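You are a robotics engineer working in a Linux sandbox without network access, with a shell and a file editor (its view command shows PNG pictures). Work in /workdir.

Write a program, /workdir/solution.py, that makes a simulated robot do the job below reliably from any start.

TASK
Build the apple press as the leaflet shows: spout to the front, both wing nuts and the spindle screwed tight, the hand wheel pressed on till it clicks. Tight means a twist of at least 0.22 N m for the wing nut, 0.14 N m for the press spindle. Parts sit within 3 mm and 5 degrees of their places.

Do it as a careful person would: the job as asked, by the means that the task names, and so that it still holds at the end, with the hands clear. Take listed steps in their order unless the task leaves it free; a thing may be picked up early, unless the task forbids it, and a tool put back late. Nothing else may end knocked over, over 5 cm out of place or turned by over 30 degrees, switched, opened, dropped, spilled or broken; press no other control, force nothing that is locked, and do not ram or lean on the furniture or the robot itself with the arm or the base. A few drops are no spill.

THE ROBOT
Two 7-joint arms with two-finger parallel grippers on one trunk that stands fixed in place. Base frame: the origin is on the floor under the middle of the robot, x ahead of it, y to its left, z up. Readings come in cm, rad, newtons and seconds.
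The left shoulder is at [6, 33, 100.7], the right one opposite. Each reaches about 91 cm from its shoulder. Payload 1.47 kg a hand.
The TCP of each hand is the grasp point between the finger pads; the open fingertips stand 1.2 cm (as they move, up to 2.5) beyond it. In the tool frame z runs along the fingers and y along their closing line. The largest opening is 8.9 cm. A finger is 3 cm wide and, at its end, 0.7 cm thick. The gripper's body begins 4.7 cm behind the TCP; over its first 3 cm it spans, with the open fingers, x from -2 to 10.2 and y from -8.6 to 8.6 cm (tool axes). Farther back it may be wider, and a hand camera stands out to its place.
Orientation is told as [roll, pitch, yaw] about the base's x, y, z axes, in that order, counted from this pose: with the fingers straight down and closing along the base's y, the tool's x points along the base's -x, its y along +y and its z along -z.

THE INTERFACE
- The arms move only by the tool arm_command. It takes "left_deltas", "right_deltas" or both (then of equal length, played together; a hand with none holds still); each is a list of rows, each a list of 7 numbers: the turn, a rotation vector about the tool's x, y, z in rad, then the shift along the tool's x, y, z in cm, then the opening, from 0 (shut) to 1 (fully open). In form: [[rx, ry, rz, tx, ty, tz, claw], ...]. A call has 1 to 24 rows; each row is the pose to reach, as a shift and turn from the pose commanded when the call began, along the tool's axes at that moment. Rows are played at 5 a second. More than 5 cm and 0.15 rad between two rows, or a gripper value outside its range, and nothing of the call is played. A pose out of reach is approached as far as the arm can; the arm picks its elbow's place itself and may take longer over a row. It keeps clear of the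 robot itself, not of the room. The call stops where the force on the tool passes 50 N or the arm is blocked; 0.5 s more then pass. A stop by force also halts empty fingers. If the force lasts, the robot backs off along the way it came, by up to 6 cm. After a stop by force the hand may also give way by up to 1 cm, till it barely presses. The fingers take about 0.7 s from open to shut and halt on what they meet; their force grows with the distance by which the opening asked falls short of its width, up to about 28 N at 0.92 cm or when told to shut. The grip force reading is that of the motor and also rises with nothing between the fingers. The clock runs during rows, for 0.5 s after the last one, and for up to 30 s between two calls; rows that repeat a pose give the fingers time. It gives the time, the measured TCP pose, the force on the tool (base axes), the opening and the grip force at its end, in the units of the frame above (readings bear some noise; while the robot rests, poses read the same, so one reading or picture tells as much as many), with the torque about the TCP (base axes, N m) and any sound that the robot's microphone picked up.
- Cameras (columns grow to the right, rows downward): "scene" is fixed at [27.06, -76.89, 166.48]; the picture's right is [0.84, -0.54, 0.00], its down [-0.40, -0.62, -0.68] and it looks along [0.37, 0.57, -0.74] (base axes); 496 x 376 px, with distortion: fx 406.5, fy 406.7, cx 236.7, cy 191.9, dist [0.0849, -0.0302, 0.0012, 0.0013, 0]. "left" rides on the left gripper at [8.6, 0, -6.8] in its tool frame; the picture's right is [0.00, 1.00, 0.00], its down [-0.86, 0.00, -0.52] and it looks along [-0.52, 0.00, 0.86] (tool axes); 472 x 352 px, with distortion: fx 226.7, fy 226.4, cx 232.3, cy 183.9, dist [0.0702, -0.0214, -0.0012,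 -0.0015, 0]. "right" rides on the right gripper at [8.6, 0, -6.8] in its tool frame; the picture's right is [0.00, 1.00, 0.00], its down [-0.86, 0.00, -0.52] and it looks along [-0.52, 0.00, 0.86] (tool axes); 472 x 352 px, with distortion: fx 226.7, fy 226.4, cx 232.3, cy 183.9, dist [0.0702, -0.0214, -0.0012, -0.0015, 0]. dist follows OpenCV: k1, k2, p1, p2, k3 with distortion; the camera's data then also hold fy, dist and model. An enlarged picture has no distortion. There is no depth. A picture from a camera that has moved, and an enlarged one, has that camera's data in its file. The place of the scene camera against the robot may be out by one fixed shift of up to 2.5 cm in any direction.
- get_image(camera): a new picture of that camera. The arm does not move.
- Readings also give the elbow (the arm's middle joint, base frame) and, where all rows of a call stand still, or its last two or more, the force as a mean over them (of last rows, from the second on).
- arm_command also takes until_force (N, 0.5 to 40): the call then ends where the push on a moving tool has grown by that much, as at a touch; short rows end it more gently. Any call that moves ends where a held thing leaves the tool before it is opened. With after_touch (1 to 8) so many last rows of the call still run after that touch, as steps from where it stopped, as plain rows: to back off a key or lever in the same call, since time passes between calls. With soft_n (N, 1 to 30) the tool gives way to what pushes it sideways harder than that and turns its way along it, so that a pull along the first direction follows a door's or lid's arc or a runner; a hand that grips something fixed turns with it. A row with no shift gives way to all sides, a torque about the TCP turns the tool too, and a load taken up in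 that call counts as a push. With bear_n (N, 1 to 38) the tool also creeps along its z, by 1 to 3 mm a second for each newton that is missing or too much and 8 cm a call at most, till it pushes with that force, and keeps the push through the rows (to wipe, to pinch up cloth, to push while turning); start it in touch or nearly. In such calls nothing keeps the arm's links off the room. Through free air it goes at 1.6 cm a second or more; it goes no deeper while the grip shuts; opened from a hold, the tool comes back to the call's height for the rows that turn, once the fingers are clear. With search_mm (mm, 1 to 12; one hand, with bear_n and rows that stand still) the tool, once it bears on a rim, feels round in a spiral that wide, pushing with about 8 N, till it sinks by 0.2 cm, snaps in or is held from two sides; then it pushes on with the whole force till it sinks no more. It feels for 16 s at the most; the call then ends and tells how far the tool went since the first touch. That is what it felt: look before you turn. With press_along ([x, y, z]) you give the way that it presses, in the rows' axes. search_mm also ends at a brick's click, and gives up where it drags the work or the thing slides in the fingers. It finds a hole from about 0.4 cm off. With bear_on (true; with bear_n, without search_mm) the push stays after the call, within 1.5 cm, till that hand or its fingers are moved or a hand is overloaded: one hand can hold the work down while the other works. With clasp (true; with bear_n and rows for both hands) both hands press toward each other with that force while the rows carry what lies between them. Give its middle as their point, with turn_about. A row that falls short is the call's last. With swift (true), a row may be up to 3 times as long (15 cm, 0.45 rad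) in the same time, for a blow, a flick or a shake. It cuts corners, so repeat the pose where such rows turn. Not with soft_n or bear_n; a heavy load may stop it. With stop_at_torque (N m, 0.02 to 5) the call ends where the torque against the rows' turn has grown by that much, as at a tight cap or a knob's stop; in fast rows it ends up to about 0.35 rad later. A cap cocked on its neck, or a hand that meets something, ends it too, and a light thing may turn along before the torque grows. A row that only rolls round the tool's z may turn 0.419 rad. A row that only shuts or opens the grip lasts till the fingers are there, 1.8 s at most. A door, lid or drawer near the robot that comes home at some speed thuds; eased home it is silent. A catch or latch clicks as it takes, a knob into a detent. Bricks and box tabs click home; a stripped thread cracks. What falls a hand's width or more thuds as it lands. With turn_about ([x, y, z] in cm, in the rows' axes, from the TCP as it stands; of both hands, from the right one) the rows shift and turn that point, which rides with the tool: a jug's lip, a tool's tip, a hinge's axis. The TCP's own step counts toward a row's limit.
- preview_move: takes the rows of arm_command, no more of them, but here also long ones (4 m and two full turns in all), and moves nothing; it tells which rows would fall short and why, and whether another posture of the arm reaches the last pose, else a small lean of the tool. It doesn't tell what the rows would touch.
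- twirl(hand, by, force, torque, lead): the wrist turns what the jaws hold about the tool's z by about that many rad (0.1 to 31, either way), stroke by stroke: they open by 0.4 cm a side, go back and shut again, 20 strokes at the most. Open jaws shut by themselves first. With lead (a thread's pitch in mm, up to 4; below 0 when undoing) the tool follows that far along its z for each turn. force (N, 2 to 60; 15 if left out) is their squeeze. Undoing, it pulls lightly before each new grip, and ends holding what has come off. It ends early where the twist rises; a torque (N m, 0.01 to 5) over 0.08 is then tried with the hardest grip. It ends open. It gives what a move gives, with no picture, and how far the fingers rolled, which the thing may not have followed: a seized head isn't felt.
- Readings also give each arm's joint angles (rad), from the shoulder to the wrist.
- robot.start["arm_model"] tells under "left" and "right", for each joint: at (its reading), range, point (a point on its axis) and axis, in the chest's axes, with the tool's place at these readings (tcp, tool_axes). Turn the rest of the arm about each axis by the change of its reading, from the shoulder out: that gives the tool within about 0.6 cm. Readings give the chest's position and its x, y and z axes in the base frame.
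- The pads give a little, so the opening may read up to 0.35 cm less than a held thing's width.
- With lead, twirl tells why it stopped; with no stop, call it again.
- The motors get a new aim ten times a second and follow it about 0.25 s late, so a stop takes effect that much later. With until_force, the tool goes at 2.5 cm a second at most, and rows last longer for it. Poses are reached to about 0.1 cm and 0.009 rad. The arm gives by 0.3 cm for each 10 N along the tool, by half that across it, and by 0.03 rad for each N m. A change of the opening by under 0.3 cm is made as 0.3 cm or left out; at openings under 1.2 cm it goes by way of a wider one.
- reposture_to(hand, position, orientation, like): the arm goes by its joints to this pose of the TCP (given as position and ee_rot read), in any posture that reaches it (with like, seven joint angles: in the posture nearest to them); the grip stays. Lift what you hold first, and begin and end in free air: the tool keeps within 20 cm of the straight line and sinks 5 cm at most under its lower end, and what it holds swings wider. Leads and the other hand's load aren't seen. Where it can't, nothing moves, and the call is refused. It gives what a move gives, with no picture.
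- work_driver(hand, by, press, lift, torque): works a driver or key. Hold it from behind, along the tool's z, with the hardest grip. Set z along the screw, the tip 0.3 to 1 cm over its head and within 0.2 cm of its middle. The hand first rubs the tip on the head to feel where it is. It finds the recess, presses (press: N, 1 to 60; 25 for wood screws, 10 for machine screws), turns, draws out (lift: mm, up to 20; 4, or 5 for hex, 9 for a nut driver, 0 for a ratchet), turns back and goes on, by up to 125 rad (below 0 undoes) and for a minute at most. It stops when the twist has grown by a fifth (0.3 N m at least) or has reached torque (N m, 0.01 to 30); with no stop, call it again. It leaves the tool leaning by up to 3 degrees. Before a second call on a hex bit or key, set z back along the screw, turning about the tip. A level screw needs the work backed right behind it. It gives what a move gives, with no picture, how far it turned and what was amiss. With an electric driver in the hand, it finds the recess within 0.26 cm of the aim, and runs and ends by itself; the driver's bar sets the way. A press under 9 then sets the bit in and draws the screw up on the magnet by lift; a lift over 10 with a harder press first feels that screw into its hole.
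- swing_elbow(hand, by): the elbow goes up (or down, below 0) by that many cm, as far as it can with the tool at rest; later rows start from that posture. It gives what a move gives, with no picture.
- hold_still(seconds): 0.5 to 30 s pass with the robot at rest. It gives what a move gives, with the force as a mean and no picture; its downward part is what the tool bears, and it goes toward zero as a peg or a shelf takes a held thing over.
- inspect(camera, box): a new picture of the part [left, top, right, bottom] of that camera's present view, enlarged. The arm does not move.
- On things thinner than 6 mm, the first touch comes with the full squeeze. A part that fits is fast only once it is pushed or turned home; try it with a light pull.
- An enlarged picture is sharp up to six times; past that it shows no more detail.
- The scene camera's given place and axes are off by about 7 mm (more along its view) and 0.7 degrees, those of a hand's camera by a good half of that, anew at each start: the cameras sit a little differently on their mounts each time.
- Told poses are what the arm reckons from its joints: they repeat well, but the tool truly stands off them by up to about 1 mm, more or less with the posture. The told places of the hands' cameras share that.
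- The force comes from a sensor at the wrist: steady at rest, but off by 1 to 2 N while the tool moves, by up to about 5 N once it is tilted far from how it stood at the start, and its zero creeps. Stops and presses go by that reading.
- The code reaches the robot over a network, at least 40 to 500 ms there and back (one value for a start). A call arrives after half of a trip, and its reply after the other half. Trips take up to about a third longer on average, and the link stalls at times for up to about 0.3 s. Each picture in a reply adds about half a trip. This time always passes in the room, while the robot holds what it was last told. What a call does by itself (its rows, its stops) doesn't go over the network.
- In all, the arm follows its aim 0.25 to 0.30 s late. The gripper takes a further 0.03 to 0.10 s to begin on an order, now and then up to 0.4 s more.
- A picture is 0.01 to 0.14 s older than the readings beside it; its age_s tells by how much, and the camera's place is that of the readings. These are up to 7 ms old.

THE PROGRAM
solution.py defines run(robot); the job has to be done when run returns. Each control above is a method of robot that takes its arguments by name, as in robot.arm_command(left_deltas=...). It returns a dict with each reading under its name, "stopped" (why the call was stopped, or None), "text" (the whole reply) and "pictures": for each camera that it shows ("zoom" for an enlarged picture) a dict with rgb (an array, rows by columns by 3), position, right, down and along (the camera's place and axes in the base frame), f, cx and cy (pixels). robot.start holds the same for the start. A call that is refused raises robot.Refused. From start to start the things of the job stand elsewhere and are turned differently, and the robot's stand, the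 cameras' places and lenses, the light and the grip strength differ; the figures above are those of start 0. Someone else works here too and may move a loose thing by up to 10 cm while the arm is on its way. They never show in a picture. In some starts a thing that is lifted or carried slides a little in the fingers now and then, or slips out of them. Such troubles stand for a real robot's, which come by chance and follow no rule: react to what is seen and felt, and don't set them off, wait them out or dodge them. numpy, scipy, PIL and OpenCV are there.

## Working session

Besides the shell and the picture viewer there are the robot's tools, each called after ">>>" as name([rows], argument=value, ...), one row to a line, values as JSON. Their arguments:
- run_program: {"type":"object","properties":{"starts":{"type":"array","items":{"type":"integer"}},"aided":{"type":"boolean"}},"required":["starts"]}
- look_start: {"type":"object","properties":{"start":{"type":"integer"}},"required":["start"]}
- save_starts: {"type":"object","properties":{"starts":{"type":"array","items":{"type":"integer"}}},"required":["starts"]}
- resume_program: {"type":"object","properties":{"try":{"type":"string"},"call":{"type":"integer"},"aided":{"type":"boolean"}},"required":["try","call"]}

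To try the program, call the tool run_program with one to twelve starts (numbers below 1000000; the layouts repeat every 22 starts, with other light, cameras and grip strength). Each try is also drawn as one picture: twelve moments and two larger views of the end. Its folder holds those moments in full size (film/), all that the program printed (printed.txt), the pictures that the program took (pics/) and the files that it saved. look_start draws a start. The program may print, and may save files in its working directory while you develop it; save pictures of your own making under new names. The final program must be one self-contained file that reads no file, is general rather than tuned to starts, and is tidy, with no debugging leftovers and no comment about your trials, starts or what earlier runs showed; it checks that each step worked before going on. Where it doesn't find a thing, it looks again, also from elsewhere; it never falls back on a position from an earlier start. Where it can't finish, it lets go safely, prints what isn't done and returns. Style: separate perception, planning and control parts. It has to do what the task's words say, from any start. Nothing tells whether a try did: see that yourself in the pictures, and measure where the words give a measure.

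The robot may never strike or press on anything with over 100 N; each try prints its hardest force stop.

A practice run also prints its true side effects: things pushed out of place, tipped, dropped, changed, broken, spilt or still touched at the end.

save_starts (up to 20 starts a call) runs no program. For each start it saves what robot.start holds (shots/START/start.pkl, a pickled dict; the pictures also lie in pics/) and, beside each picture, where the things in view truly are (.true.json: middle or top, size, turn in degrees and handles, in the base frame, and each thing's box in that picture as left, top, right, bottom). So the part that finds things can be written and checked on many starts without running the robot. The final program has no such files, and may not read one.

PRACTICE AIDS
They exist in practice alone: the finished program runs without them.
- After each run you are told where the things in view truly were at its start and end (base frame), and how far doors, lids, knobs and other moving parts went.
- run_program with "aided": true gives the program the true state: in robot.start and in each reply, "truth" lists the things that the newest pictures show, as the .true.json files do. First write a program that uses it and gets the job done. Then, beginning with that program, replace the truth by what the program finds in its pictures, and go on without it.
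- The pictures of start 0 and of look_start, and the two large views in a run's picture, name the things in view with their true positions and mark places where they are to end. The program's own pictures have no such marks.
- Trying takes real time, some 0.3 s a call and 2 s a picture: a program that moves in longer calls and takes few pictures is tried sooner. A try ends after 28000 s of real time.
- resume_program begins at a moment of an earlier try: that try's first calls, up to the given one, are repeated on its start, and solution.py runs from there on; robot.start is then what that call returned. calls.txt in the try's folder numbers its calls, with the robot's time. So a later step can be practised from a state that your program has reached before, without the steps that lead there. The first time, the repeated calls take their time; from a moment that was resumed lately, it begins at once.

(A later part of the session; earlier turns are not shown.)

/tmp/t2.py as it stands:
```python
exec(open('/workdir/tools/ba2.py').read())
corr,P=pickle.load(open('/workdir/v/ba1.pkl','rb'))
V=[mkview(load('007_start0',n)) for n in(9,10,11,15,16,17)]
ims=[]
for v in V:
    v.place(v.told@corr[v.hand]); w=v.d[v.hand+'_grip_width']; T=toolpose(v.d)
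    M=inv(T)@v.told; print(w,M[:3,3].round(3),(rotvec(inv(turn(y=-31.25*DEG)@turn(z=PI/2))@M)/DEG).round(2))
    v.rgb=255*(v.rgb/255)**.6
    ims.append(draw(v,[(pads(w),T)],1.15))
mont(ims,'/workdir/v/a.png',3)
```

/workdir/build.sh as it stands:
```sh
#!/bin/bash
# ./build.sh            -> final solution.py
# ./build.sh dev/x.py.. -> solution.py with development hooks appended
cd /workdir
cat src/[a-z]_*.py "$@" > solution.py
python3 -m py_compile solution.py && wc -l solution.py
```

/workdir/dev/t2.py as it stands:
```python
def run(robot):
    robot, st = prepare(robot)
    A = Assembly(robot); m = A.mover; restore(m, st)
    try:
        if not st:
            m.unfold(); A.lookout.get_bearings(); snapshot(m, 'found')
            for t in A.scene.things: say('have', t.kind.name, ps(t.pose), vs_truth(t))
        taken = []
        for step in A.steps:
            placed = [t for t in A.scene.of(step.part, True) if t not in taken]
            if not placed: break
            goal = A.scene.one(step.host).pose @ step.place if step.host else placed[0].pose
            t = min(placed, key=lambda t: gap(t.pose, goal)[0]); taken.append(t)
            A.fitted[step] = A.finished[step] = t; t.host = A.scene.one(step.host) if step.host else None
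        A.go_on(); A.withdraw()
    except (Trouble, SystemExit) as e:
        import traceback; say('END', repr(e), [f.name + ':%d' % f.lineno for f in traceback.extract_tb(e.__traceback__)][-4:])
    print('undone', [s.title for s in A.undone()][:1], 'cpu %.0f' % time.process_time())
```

```bash
cd /workdir && ./build.sh dev/hooks.py dev/t2.py && cat src/a_geometry.py src/b_parts.py
```

```text
2644 solution.py
"""Builds the apple press with two arms.

The file has five parts: geometry, the catalogue of parts, perception, planning and control.
Lengths are in cm, angles in rad, and poses are 4 x 4 matrices in the robot's base frame.
"""
import collections
import contextlib
import functools
import itertools
from dataclasses import dataclass, field, replace

import cv2
import numpy as np
from scipy.spatial.transform import Rotation

# ======================================================================================
# Geometry
# ======================================================================================

PI = np.pi
DEG = PI / 180
EYE = np.eye(4)
UP = np.array([0.0, 0.0, 1.0])


def unit(v):
    v = np.asarray(v, float)
    return v / np.maximum(np.linalg.norm(v, axis=-1, keepdims=True), 1e-12)


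def wrap(angle, period=2 * PI):
    return (angle + period / 2) % period - period / 2


def shift(x=0.0, y=0.0, z=0.0):
    pose = np.eye(4)
    pose[:3, 3] = x, y, z
    return pose


def turn(x=0.0, y=0.0, z=0.0):
    """The pose that turns by the rotation vector (x, y, z)."""
    pose = np.eye(4)
    pose[:3, :3] = cv2.Rodrigues(np.array([x, y, z], float))[0]
    return pose


def inv(pose):
    back = np.eye(4)
    back[:3, :3] = pose[:3, :3].T
    back[:3, 3] = -pose[:3, :3].T @ pose[:3, 3]
    return back


def apply(pose, points):
    return np.asarray(points, float) @ pose[:3, :3].T + pose[:3, 3]


def rotvec(pose):
    return Rotation.from_matrix(pose[:3, :3]).as_rotvec()


def yaw_of(pose):
    return np.arctan2(pose[1, 0], pose[0, 0])


def tilt_of(pose):
    return np.arccos(np.clip(pose[2, 2], -1, 1))


def about(point, rotation):
    return shift(*point) @ rotation @ shift(*-np.asarray(point))


def gap(a, b):
    """Distance and angle between two poses."""
    step = inv(a) @ b
    return np.linalg.norm(step[:3, 3]), np.linalg.norm(rotvec(step))


def blend(a, b, share):
    step = inv(a) @ b
    return a @ shift(*share * step[:3, 3]) @ turn(*share * rotvec(step))


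def spread(a, b, spacing):
    """Evenly spaced points between a and b, without the ends."""
    a, b = np.asarray(a, float), np.asarray(b, float)
    count = max(1, int(round(np.linalg.norm(b - a) / spacing)))
    return a + (b - a) * ((np.arange(count) + 0.5) / count)[:, None]


def thinned(rows, limit):
    return rows[np.linspace(0, len(rows) - 1, min(limit, len(rows))).astype(int)]


def rectangle(half_x, half_y, corner=0.0, facets=1):
    """Outline of a rectangle, anticlockwise, with its corners cut or rounded."""
    points = []
    for k, (sx, sy) in enumerate(((1, 1), (-1, 1), (-1, -1), (1, -1))):
        for a in np.linspace(0, PI / 2, facets + 1 if corner else 1) + k * PI / 2:
            points.append((sx * (half_x - corner) + corner * np.cos(a), sy * (half_y - corner) + corner * np.sin(a)))
    return np.array(points)


def polygon(radius, sides):
    a = np.arange(sides) * 2 * PI / sides
    return radius * np.column_stack([np.cos(a), np.sin(a)])


def edge_rows(points, tangent, normal_a, normal_b, crease):
    """Edge samples as rows of: point, tangent, the two faces' normals, and 1 if it shows as a crease."""
    columns = [np.broadcast_to(c, points.shape) for c in (points, tangent, normal_a, normal_b)]
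    return np.hstack(columns + [np.full((len(points), 1), float(crease))])


def moved_rows(pose, rows):
    """Rows that begin with a point and go on with directions, taken into another frame."""
    out = rows.copy()
    for k in range(0, rows.shape[1] - 2, 3):
        out[:, k:k + 3] = rows[:, k:k + 3] @ pose[:3, :3].T
    out[:, :3] += pose[:3, 3]
    return out


def line_mark(outline, z, spacing, at=EYE):
    """Edge samples of a closed outline that is drawn on, or sunk into, an upward face."""
    corners = np.column_stack([outline, np.full(len(outline), z)])
    rows = [edge_rows(spread(a, b, spacing), unit(b - a), UP, UP, True)
            for a, b in zip(corners, np.roll(corners, -1, axis=0))]
    return moved_rows(at, np.vstack(rows))


def round_mark(radius, z, spacing, at=EYE):
    around = np.pad(polygon(1.0, max(20, int(2 * PI * radius / spacing))), ((0, 0), (0, 1)))
    return moved_rows(at, edge_rows(around * radius + UP * z, np.cross(UP, around), UP, UP, True))


class Solid:
    """A ring, a disc or a convex outline, drawn out along z from `low` to `high`."""

    def __init__(self, colour, low, high, radius=None, bore=0.0, outline=None, bevel=(0.0, 0.0), at=EYE):
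        self.colour, self.low, self.high, self.bore, self.bevel = colour, low, high, bore, bevel
        self.at, self.back, self.round = at, inv(at), outline is None
        self.outline = polygon(radius, 72) if self.round else np.asarray(outline, float)
        sides = unit(np.roll(self.outline, -1, axis=0) - self.outline)
        self.normals = np.column_stack([sides[:, 1], -sides[:, 0]])
        self.offsets = (self.normals * self.outline).sum(1)
        self.radius = np.linalg.norm(self.outline, axis=1).max()
        self.middle = apply(at, (0, 0, (low + high) / 2))
        self.extent = np.hypot(self.radius, (high - low) / 2)
        self.corners = apply(at, [(*p, z) for p in thinned(self.outline, 24) for z in (low, high)])

    def distance(self, points):
        """Signed distance of points that are given in the part's frame."""
        p = apply(self.back, points)
        if self.round:
            r = np.hypot(p[:, 0], p[:, 1])
            side = np.maximum(r - self.radius, self.bore - r) if self.bore else r - self.radius
        else:
            side = (p[:, :2] @ self.normals.T - self.offsets).max(1)
        end = np.maximum(self.low - p[:, 2], p[:, 2] - self.high)
        return np.where((side > 0) & (end > 0), np.hypot(side, end), np.maximum(side, end))

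    def hides(self, points, eye, shrink):
        """Which of the lines from the points to the eye pass through the solid."""
        p = apply(self.back, points)
        d = apply(self.back, eye) - p
        dz = np.where(np.abs(d[:, 2]) < 1e-9, 1e-9, d[:, 2])
        ta, tb = (self.low + shrink - p[:, 2]) / dz, (self.high - shrink - p[:, 2]) / dz
        enter, leave = np.maximum(np.minimum(ta, tb), 0), np.minimum(np.maximum(ta, tb), 1)
        p, d = p[:, :2], d[:, :2]
        if self.round:
            nearest = np.clip(-(p * d).sum(1) / ((d * d).sum(1) + 1e-12), enter, np.maximum(enter, leave))
            r = [np.linalg.norm(p + t[:, None] * d, axis=1) for t in (nearest, enter, leave)]
            through = r[0] < self.radius - shrink
            if self.bore:
                through &= np.maximum(r[1], r[2]) > self.bore + shrink
            return through & (enter < leave)
        rate = d @ self.normals.T
        rate[np.abs(rate) < 1e-9] = 1e-9
        t = (self.offsets - shrink - p @ self.normals.T) / rate
        enter = np.maximum(enter, np.where(rate < 0, t, -np.inf).max(1))
        return enter < np.minimum(leave, np.where(rate > 0, t, np.inf).min(1))

    def _walls(self):
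        """The outline and, for a ring, the bore: (corners, outward normals of the sides, bevels)."""
        yield self.outline, self.normals, self.bevel
        if self.bore:
            yield self.outline * self.bore / self.radius, -self.normals, (0.0, 0.0)

    def edges(self, spacing):
        rows = []
        for corners, normals, (foot, top) in self._walls():
            corners, normals = (np.pad(a, ((0, 0), (0, 1))) for a in (corners, normals))
            skip = max(1, min(3, int(spacing / np.linalg.norm(corners[1] - corners[0])))) if self.round else 1
            for k, (a, b, n) in enumerate(zip(corners, np.roll(corners, -1, axis=0), normals)):
                upright = spread(a + UP * (self.low + foot), a + UP * (self.high - top), spacing)
                rows.append(edge_rows(upright, UP, n, normals[k - 1], n @ normals[k - 1] < 0.5))
                if k % skip:
                    continue
                along, tangent = spread(a, b, spacing), unit(b - a)
                for z, out, bevel in ((self.low, -UP, foot), (self.high, UP, top)):
                    if bevel:
                        slope = unit(n + out)
                        rows.append(edge_rows(along + UP * z - out * bevel, tangent, n, slope, False))
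                        rows.append(edge_rows(along + UP * z - n * bevel, tangent, slope, out, False))
                    else:
                        rows.append(edge_rows(along + UP * z, tangent, n, out, True))
        return moved_rows(self.at, np.vstack(rows))

    def skin(self, spacing):
        """Rows of (point, normal) that cover the surface."""
        rows = []
        levels = np.linspace(self.low, self.high, 2 + int((self.high - self.low) / spacing))
        for corners, normals, _ in self._walls():
            skip = max(1, min(9, int(spacing / np.linalg.norm(corners[1] - corners[0])))) if self.round else 1
            for a, b, n in list(zip(corners, np.roll(corners, -1, axis=0), normals))[::skip]:
                for p in np.linspace(a, b, 1 + int(np.linalg.norm(b - a) / spacing), endpoint=False):
                    rows += [(*p, z, *n, 0) for z in levels]
        (x0, y0), (x1, y1) = self.outline.min(0), self.outline.max(0)
        grid = np.array([(x, y, self.low) for x in spread([x0], [x1], spacing)[:, 0]
                         for y in spread([y0], [y1], spacing)[:, 0]])
        grid = grid[self.distance(apply(self.at, grid)) < 1e-6]
        rows += [(x, y, z, 0, 0, up) for x, y, _ in grid for z, up in ((self.low, -1), (self.high, 1))]
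        return moved_rows(self.at, np.array(rows))


def block(colour, x, y, z, at=EYE):
    """A box between the given pairs of bounds."""
    outline = rectangle(abs(x[1] - x[0]) / 2, abs(y[1] - y[0]) / 2)
    return Solid(colour, min(z), max(z), outline=outline, at=at @ shift(np.mean(x), np.mean(y)))


class Shape:
    """A rigid thing made of solids, with the edges that a camera can see on it."""

    def __init__(self, solids, spacing, marks=(), drawn=None):
        self.solids, self.spacing = solids, spacing
        drawn = solids if drawn is None else drawn
        self.edges = np.vstack([np.zeros((0, 13))] + [s.edges(spacing) for s in drawn] + list(marks))
        skins = [s.skin(min(2 * spacing, max(0.5, s.extent / 3))) for s in solids]
        colours = np.concatenate([[s.colour] * len(k) for s, k in zip(solids, skins)])
        skin = np.vstack(skins)
        outside = self.distance(skin[:, :3]) > -0.05
        self.skin, self.colours = skin[outside], colours[outside]
        self.points = self.skin[:, :3]
        self.middle = (self.points.min(0) + self.points.max(0)) / 2
        self.half = self.points.max(0) - self.middle + 0.1
        self.extent = np.linalg.norm(self.points - self.middle, axis=1).max()

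    def distance(self, points):
        return np.min([s.distance(points) for s in self.solids], axis=0)

    def hides(self, points, eye, shrink=0.02):
        hidden = np.zeros(len(points), bool)
        for solid in self.solids:
            hidden |= solid.hides(points, eye, max(solid.bevel) * 0.6 + shrink)
        return hidden


# ======================================================================================
# Catalogue: the parts of the press and the hand
# ======================================================================================

POST_X, POST_TOP, ROD_TOP, BASE_TOP = 10.76, 9.5, 17.9, 1.29
PAN_FLOOR, DISC_FACE, DISC_TOP, SLOT_RADIUS, SLOT_FLOOR = 0.4, 1.8, 3.2, 4.9, 0.6
STAVE_LENGTH, SPACER_LENGTH, BEAM_TOP, BUSH_TOP = 7.5, 4.0, 2.4, 3.2
THREAD_LENGTH, COLLAR_TOP, PIN_TOP, HOLDER_FLOOR = 5.1, 6.7, 8.08, 0.8
HOOP_RECESS, HUB_TOP = 1.4, 2.6
BEAM_LEVEL, NUT_SLIDE, SPINDLE_SLIDE, SNAP_DEPTH = POST_TOP + SPACER_LENGTH, 1.25, 4.1, 0.12
FLIP = turn(x=PI)


@dataclass
class Site:
    """A place where the jaws can close on a part: across the y of `at`, coming along its -z or askew of it.

    The fingertips reach one of the `depths` beyond it; askew, the pads may stand off sideways by `offsets`.
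    With `sink`, they are lowered that much more, so as to sweep the table as they shut.
    """
    at: np.ndarray
    width: float
    depths: tuple
    cost: float = 0.0
    askew: float = 90 * DEG
    offsets: tuple = (0, 0.5, 0.95)
    sink: float = 0.0


@dataclass
class Kind:
    """A kind of thing.

    `stances` are the ways it can rest on the table, each with the range of yaws that change its outline much;
    `spins` are turns about its own axis that show only in details, and `twins` are turns that leave it the same.
    `tipped` lists leaning poses from which it falls upright when it is let go.
    """
    name: str
    shape: Shape
    colour: str
    stances: list
    twins: list = field(default_factory=lambda: [EYE])
    sites: list = field(default_factory=list)
    count: int = 1
    spins: list = field(default_factory=list)
    tipped: list = field(default_factory=list)

    @property
    def steady(self):
        """The stances in which it may be set down for a while, each with the range of yaws that differ."""
        return {"pan": [(EYE, 2 * PI)], "hoop": [(EYE, PI)], "disc": [(EYE, PI / 4)], "plate": self.stances[:1],
                "spacer": self.stances[:1], "stave": self.stances[:1], "nut": self.stances[:1]}.get(self.name, self.stances)


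def turns(count, flips=False):
    return [turn(z=2 * PI * k / count) @ flip for k in range(count) for flip in ([EYE, flips] if flips is not False else [EYE])]


def spins(period, step=3):
    return [turn(z=a * DEG) for a in np.arange(0, period, step)]


def on_side(height, lean=0.0):
    return shift(z=height) @ turn(x=PI / 2 - lean)


def base_kind():
    solids = [Solid("green", 0, BASE_TOP, outline=rectangle(13, 9.5, 1.95, 5), bevel=(0, 0.15))]
    for side in (-1, 1):
        post = shift(side * POST_X)
        solids += [Solid("green", BASE_TOP, 1.9, 1.19, bevel=(0, 0.3), at=post),
                   Solid("steel", BASE_TOP, POST_TOP, 0.9, at=post), Solid("steel", POST_TOP, ROD_TOP, 0.37, at=post)]
        solids += [Solid("green", BASE_TOP, 2.47, 0.46, bevel=(0, 0.3), at=shift(side * x, y))
                   for x, y in ((1.48, -8.4), (6.98, 4.9))]
    label = line_mark(rectangle(3.0, 1.13), BASE_TOP, 0.2, shift(8.54, -7.84))
    sites = [Site(shift(side * POST_X, 0, POST_TOP - 1.2) @ spin, 1.8, (1.4,), 0.0, 45 * DEG, (0,))
             for side in (-1, 1) for spin in turns(24)[:12]]
    return Kind("base", Shape(solids, 0.4, [label]), "green", [(EYE, PI)], sites=sites, spins=turns(2))


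def pan_kind():
    solids = [Solid("white", 0, 2.19, 8.0, 7.69), Solid("blue", 2.19, 2.4, 8.0, 7.69),
              Solid("white", PAN_FLOOR, 1.1, 0.8, bevel=(0, 0.2)),
              Solid("white", 7.9, 11.2, 0.6, at=shift(z=0.84) @ turn(x=PI / 2))]
    shape = Shape(solids + [Solid("white", 0, PAN_FLOOR, 7.9)], 0.4, drawn=solids)
    sites = [Site(spin @ shift(0, 7.77, 1.5), 0.47, (0.85, 0.6, 0.35), askew=40 * DEG) for spin in turns(24)]
    return Kind("pan", shape, "blue", [(EYE, 0)], sites=sites, spins=spins(360))


def slot(k):
    return turn(z=k * PI / 4) @ shift(0, SLOT_RADIUS, SLOT_FLOOR)


def disc_kind():
    solids = [Solid("wood", 0, DISC_FACE, 6.3, bevel=(0, 0.08)), Solid("wood", DISC_FACE, DISC_TOP, 1.58, bevel=(0, 0.1))]
    slots = [line_mark(rectangle(1.62, 0.42), DISC_FACE - SLOT_FLOOR, 0.25, slot(k)) for k in range(8)]
    sites = [Site(shift(z=2.55) @ turn(z=k * PI / 12), 3.16, (0.6, 0.35), askew=45 * DEG) for k in range(3)]
    return Kind("disc", Shape(solids, 0.3, slots), "wood", [(EYE, 0)], turns(8), sites, spins=spins(45))


def stave_kind():
    twins = turns(2, about((0, 0, STAVE_LENGTH / 2), FLIP))
    end = edge_rows(spread((1.57, -0.3, 0.03), (1.57, 0.3, 0.03), 0.15), (0, 1, 0), (1, 0, 0), -UP, True)
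    shape = Shape([Solid("wood", 0, STAVE_LENGTH, outline=rectangle(1.6, 0.4, 0.1), bevel=(0.1, 0.1))], 0.2,
                  [moved_rows(twin, end) for twin in twins])
    sites = [Site(shift(z=6.3), 0.8, (1.0, 0.5)),
             Site(shift(z=6.4) @ turn(z=PI / 2), 3.2, (0.9, 0.4, 0.1), 0.8, offsets=(0, 0.5, -0.8, -1.2))]
    stances = [(on_side(0.4), PI), (on_side(1.6) @ turn(z=PI / 2), PI), (EYE, PI)]
    return Kind("stave", shape, "wood", stances, twins, sites, 8)


def hoop_kind():
    wall, flange = Solid("red", 0, 1.62, 6.02, 5.8), Solid("red", HOOP_RECESS, 1.62, 6.0, 4.7)
    lugs = [Solid("red", 0.2, 1.4, outline=rectangle(0.8, 1.05, 0.1), bevel=(0.08, 0.08), at=spin @ shift(0, 6.75)) for spin in turns(2)]
    opening = flange.edges(0.3)
    opening = opening[(np.hypot(opening[:, 0], opening[:, 1]) < 5) & (opening[:, 12] > 0)]
    shape = Shape([wall, flange] + lugs, 0.3, [opening], [Solid("red", 0, 1.62, 6.02)] + lugs)
    sites = [Site(shift(0, y, 1.0) @ turn(z=PI / 2), 1.6, (0.8, 0.5, 0.25), 0.5, 50 * DEG) for y in (7.1, 7.7)]
    sites += [Site(turn(z=a * DEG) @ shift(0, 5.34, 1.0), 1.45, (0.8, 0.4), 3.0, 50 * DEG) for a in range(30, 151, 15)]
    return Kind("hoop", shape, "red", [(EYE, 0)], turns(2), sites, spins=spins(180))


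def plate_kind():
    solids = [Solid("wood", 0, 1.18, 4.35, bevel=(0.1, 0.1)), Solid("wood", 1.18, 6.1, 1.59, bevel=(0, 0.2)),
              Solid("steel", 6.1, 6.2, 1.04)]
    return Kind("plate", Shape(solids, 0.25), "wood", [(EYE, 0), (on_side(3.92, 29.5 * DEG) @ shift(z=-0.3), 2 * PI)],
                turns(24), [Site(shift(z=4.8), 3.18, (1.3, 0.7))])


def spacer_kind():
    ends = [round_mark(0.54, 0, 0.15, at) for at in (shift(z=SPACER_LENGTH), FLIP)]
    shape = Shape([Solid("brass", 0, SPACER_LENGTH, 1.09)], 0.15, ends)
    return Kind("spacer", shape, "brass", [(EYE, 0), (on_side(1.09), PI)],
                turns(24, about((0, 0, SPACER_LENGTH / 2), FLIP)),
                [Site(shift(z=3.0), 2.18, (1.0, 0.5), offsets=(0, 0.5, -0.7))], 2)


def beam_kind():
    solids = [block("green", (-12.6, 12.6), (-1.7, 1.7), (0, BEAM_TOP)), Solid("brass", BEAM_TOP, BUSH_TOP, 1.4)]
    marks = [round_mark(0.65, BUSH_TOP, 0.2)]
    marks += [round_mark(r, BEAM_TOP, 0.2, shift(side * POST_X)) for side in (-1, 1) for r in (0.7, 0.41)]
    return Kind("beam", Shape(solids, 0.35, marks), "green", [(EYE, PI)], turns(2),
                [Site(shift(z=1.5), 3.4, (1.2, 0.7), askew=40 * DEG)])


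def nut_kind():
    wing = [(0.8, 0.27), (1.95, 0.77), (2.25, 1.87), (1.72, 2.24), (0.8, 1.37)]
    solids = [Solid("steel", 0, 1.32, 0.9, 0.52)]
    solids += [Solid("steel", -0.17, 0.17, outline=wing, at=spin @ turn(x=PI / 2)) for spin in turns(2)]
    rolls = [turn(z=-17.5 * DEG), turn(z=17.5 * DEG)]
    sites = [Site(shift(z=1.87) @ turn(z=PI / 2), 4.5, (1.2, 0.7, 0.5, 0.35), offsets=(0, 0.5, -0.5, -0.7, -0.9))]
    sites += [Site(roll @ shift(z=2.2) @ turn(z=PI / 2) @ turn(y=side * PI / 2), 4.4, (0.74,), 2.0, 0, sink=0.4)
              for roll in rolls for side in (-1, 1)]
    stances = [(EYE, PI)] + [(on_side(0.9) @ roll, 2 * PI) for roll in [EYE] + rolls]
    return Kind("nut", Shape(solids, 0.1), "steel", stances, turns(2), sites, 2, tipped=[about((0, 0.9, 0), turn(x=-32 * DEG))])


def spindle_kind():
    solids = [Solid("steel", 0, THREAD_LENGTH, 0.56, bevel=(0.1, 0)),
              Solid("steel", THREAD_LENGTH, COLLAR_TOP, outline=polygon(1.4, 12), at=turn(z=PI / 12)),
              Solid("steel", COLLAR_TOP, PIN_TOP, 0.49, bevel=(0, 0.15))]
    sites = [Site(shift(z=COLLAR_TOP - 0.8), 2.7, (0.9, 0.5), offsets=(0, 0.5, -0.5, -0.9)),
             Site(shift(z=PIN_TOP - 0.6), 0.98, (0.5,), 1.5, offsets=(0, 1.2)),
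             Site(shift(z=THREAD_LENGTH - 1.7), 1.16, (0.5,), 2.0, offsets=(0, -0.9))]
    return Kind("spindle", Shape(solids, 0.15), "steel", [(on_side(0.55, 9 * DEG), 2 * PI)], turns(12), sites, spins=spins(30, 5))


def wheel_kind():
    solids = [Solid("red", 0, 1.0, 4.57, 3.77, bevel=(0.23, 0.23)), Solid("red", 0, HUB_TOP, 1.3, bevel=(0, 0.23))]
    solids += [Solid("red", 1.2, 3.9, 0.3, at=spin @ shift(z=0.55) @ turn(y=PI / 2)) for spin in turns(5)]
    sites = [Site(shift(z=1.8) @ turn(z=k * 14.4 * DEG), 2.6, (0.7, 0.4), askew=45 * DEG) for k in range(5)]
    return Kind("wheel", Shape(solids, 0.25), "red", [(EYE, 0)], turns(5), sites, spins=spins(72, 4))


def rack_slots(rack):
    return [rack @ shift(4.6 * (i - 1.5), y, 0.6) for i in range(4) for y in (-3.2, 3.2)]


KINDS = {kind.name: kind for kind in (
    base_kind(), beam_kind(), pan_kind(), disc_kind(), hoop_kind(), wheel_kind(), plate_kind(),
    Kind("rack", Shape([block("brown", (-9.5, 9.5), (-5, 5), (0, 1.8))], 0.4), "brown", [(EYE, PI)], turns(2)),
    stave_kind(),
    Kind("holder", Shape([Solid("brown", 0, 2.8, 2.2)], 0.2, [round_mark(0.65, 2.8, 0.2)]), "brown", [(EYE, 0)]),
    spacer_kind(), spindle_kind(), nut_kind())}

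FULL_OPENING = 8.88
CAMERA_MOUNT = shift(8.63, 0, -6.8) @ turn(y=-31.25 * DEG) @ turn(z=PI / 2)


def fingertip(opening):
    """How far the fingertips stand beyond the TCP; the linkage carries them forward as it shuts."""
    return np.sqrt(5.5 ** 2 - (opening / 2 - 0.893) ** 2) - 2.97


@functools.lru_cache(None)
def finger_outline(opening):
    """The two fingers as the hand's camera sees them, in the tool frame."""
    tip, solids = fingertip(opening) - 0.04, []
    for side in turns(2):
        at = side @ shift(0, opening / 2, tip) @ turn(x=-PI / 2)
        solids += [Solid("black", 0, 0.23, outline=rectangle(1.51, 1.876, 0.284, 3) + (0, 1.95), bevel=(0.05, 0), at=at),
                   Solid("black", 0.23, 0.705, outline=rectangle(1.584, 1.95, 0.334, 3) + (0, 1.95), at=at),
                   Solid("black", 0.705, 1.36, outline=rectangle(0.857, 2, 0.686, 4) + (0, 2.8), at=at)]
    shape = Shape(solids, 0.12)
    shape.edges = shape.edges[shape.edges[:, 2] > tip - 2.9]
    shape.edges[:, 12] = 0
    return shape


@functools.lru_cache(None)
def finger_screen(opening):
    """Blocks that cover all that the fingers hide in the hand's picture, in the tool frame."""
    tip, y, solids = fingertip(opening), opening / 2, []
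    for side in turns(2):
        solids += [block("black", (-1.65, 1.65), (y - 0.03, y + 0.8), (tip - 4.0, tip + 0.05), side),
                   block("black", (-0.95, 0.95), (y, y + 1.45), (tip - 4.0, tip - 0.7), side),
                   block("black", (-1.6, 1.6), (y - 0.1, y + 2.0), (tip - 6.0, tip - 3.8), side),
                   block("black", (-1.6, 1.6), (0.5 * y - 0.3, y + 5.0), (tip - 9.0, tip - 4.8), side)]
    return Shape(solids, 3.0, drawn=[])


@functools.lru_cache(None)
def hand_balls(opening):
    """Balls (x, y, z, radius) that cover the hand, in the tool frame; those on the pads have no radius."""
    tip, y = fingertip(opening), opening / 2
    pad = [(x, tip - d) for x in np.linspace(-1.55, 1.55, 6) for d in np.arange(0, 4, 0.62)]
    pad = [(0.92 * x, z - 0.1) if abs(x) > 1.5 and z == tip else (x, z) for x, z in pad]
    half = [(x, y + out, z, 0) for x, z in pad for out in (0, 0.7)]
    half += [(x, y + 1.36, tip - d, 0) for x in (-0.7, 0, 0.7) for d in np.arange(1.0, 4.2, 0.6)]
    knuckle, elbow = np.array([y + 1.1, tip - 4.7]), np.array([0.8 * y + 4.3, tip - 6.7 - 0.25 * y])
    links = np.vstack([np.linspace(knuckle, elbow, 7), np.linspace(elbow, (4.5, -8.5), 4)])
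    half += [(x, *p, 0.75) for p in links for x in (-0.4, 0.4)]
    half += [(x, *p, 0.7) for p in np.linspace(knuckle, (1.8, -5.2), 5) for x in (-0.8, 0.8)]
    half += [(x * (1.2 + 0.16 * d), side * (4.1 - 0.06 * d), -5.7 - d, 1.0) for d in np.arange(0, 10, 1.5)
             for x, side in ((-1, 0.15), (-1, 0.5), (-1, 0.9), (0, 1), (1, 0.9), (1, 0.5), (1, 0.15), (0, 0.3))]
    half = np.array(half)
    rest = [(9.2, 0, -8.1, 2.0), (-4.4, 0, -11.9, 2.6), (0, 0, -17, 4.4), (0, 0, -21, 4.4), (0, 0, -24.5, 4.6)]
    rest += [(*p, 1.0) for p in np.linspace((8, 0, -9), (3, 0, -12.2), 5)]
    return np.vstack([half, half * (1, -1, 1, 1), rest])
```

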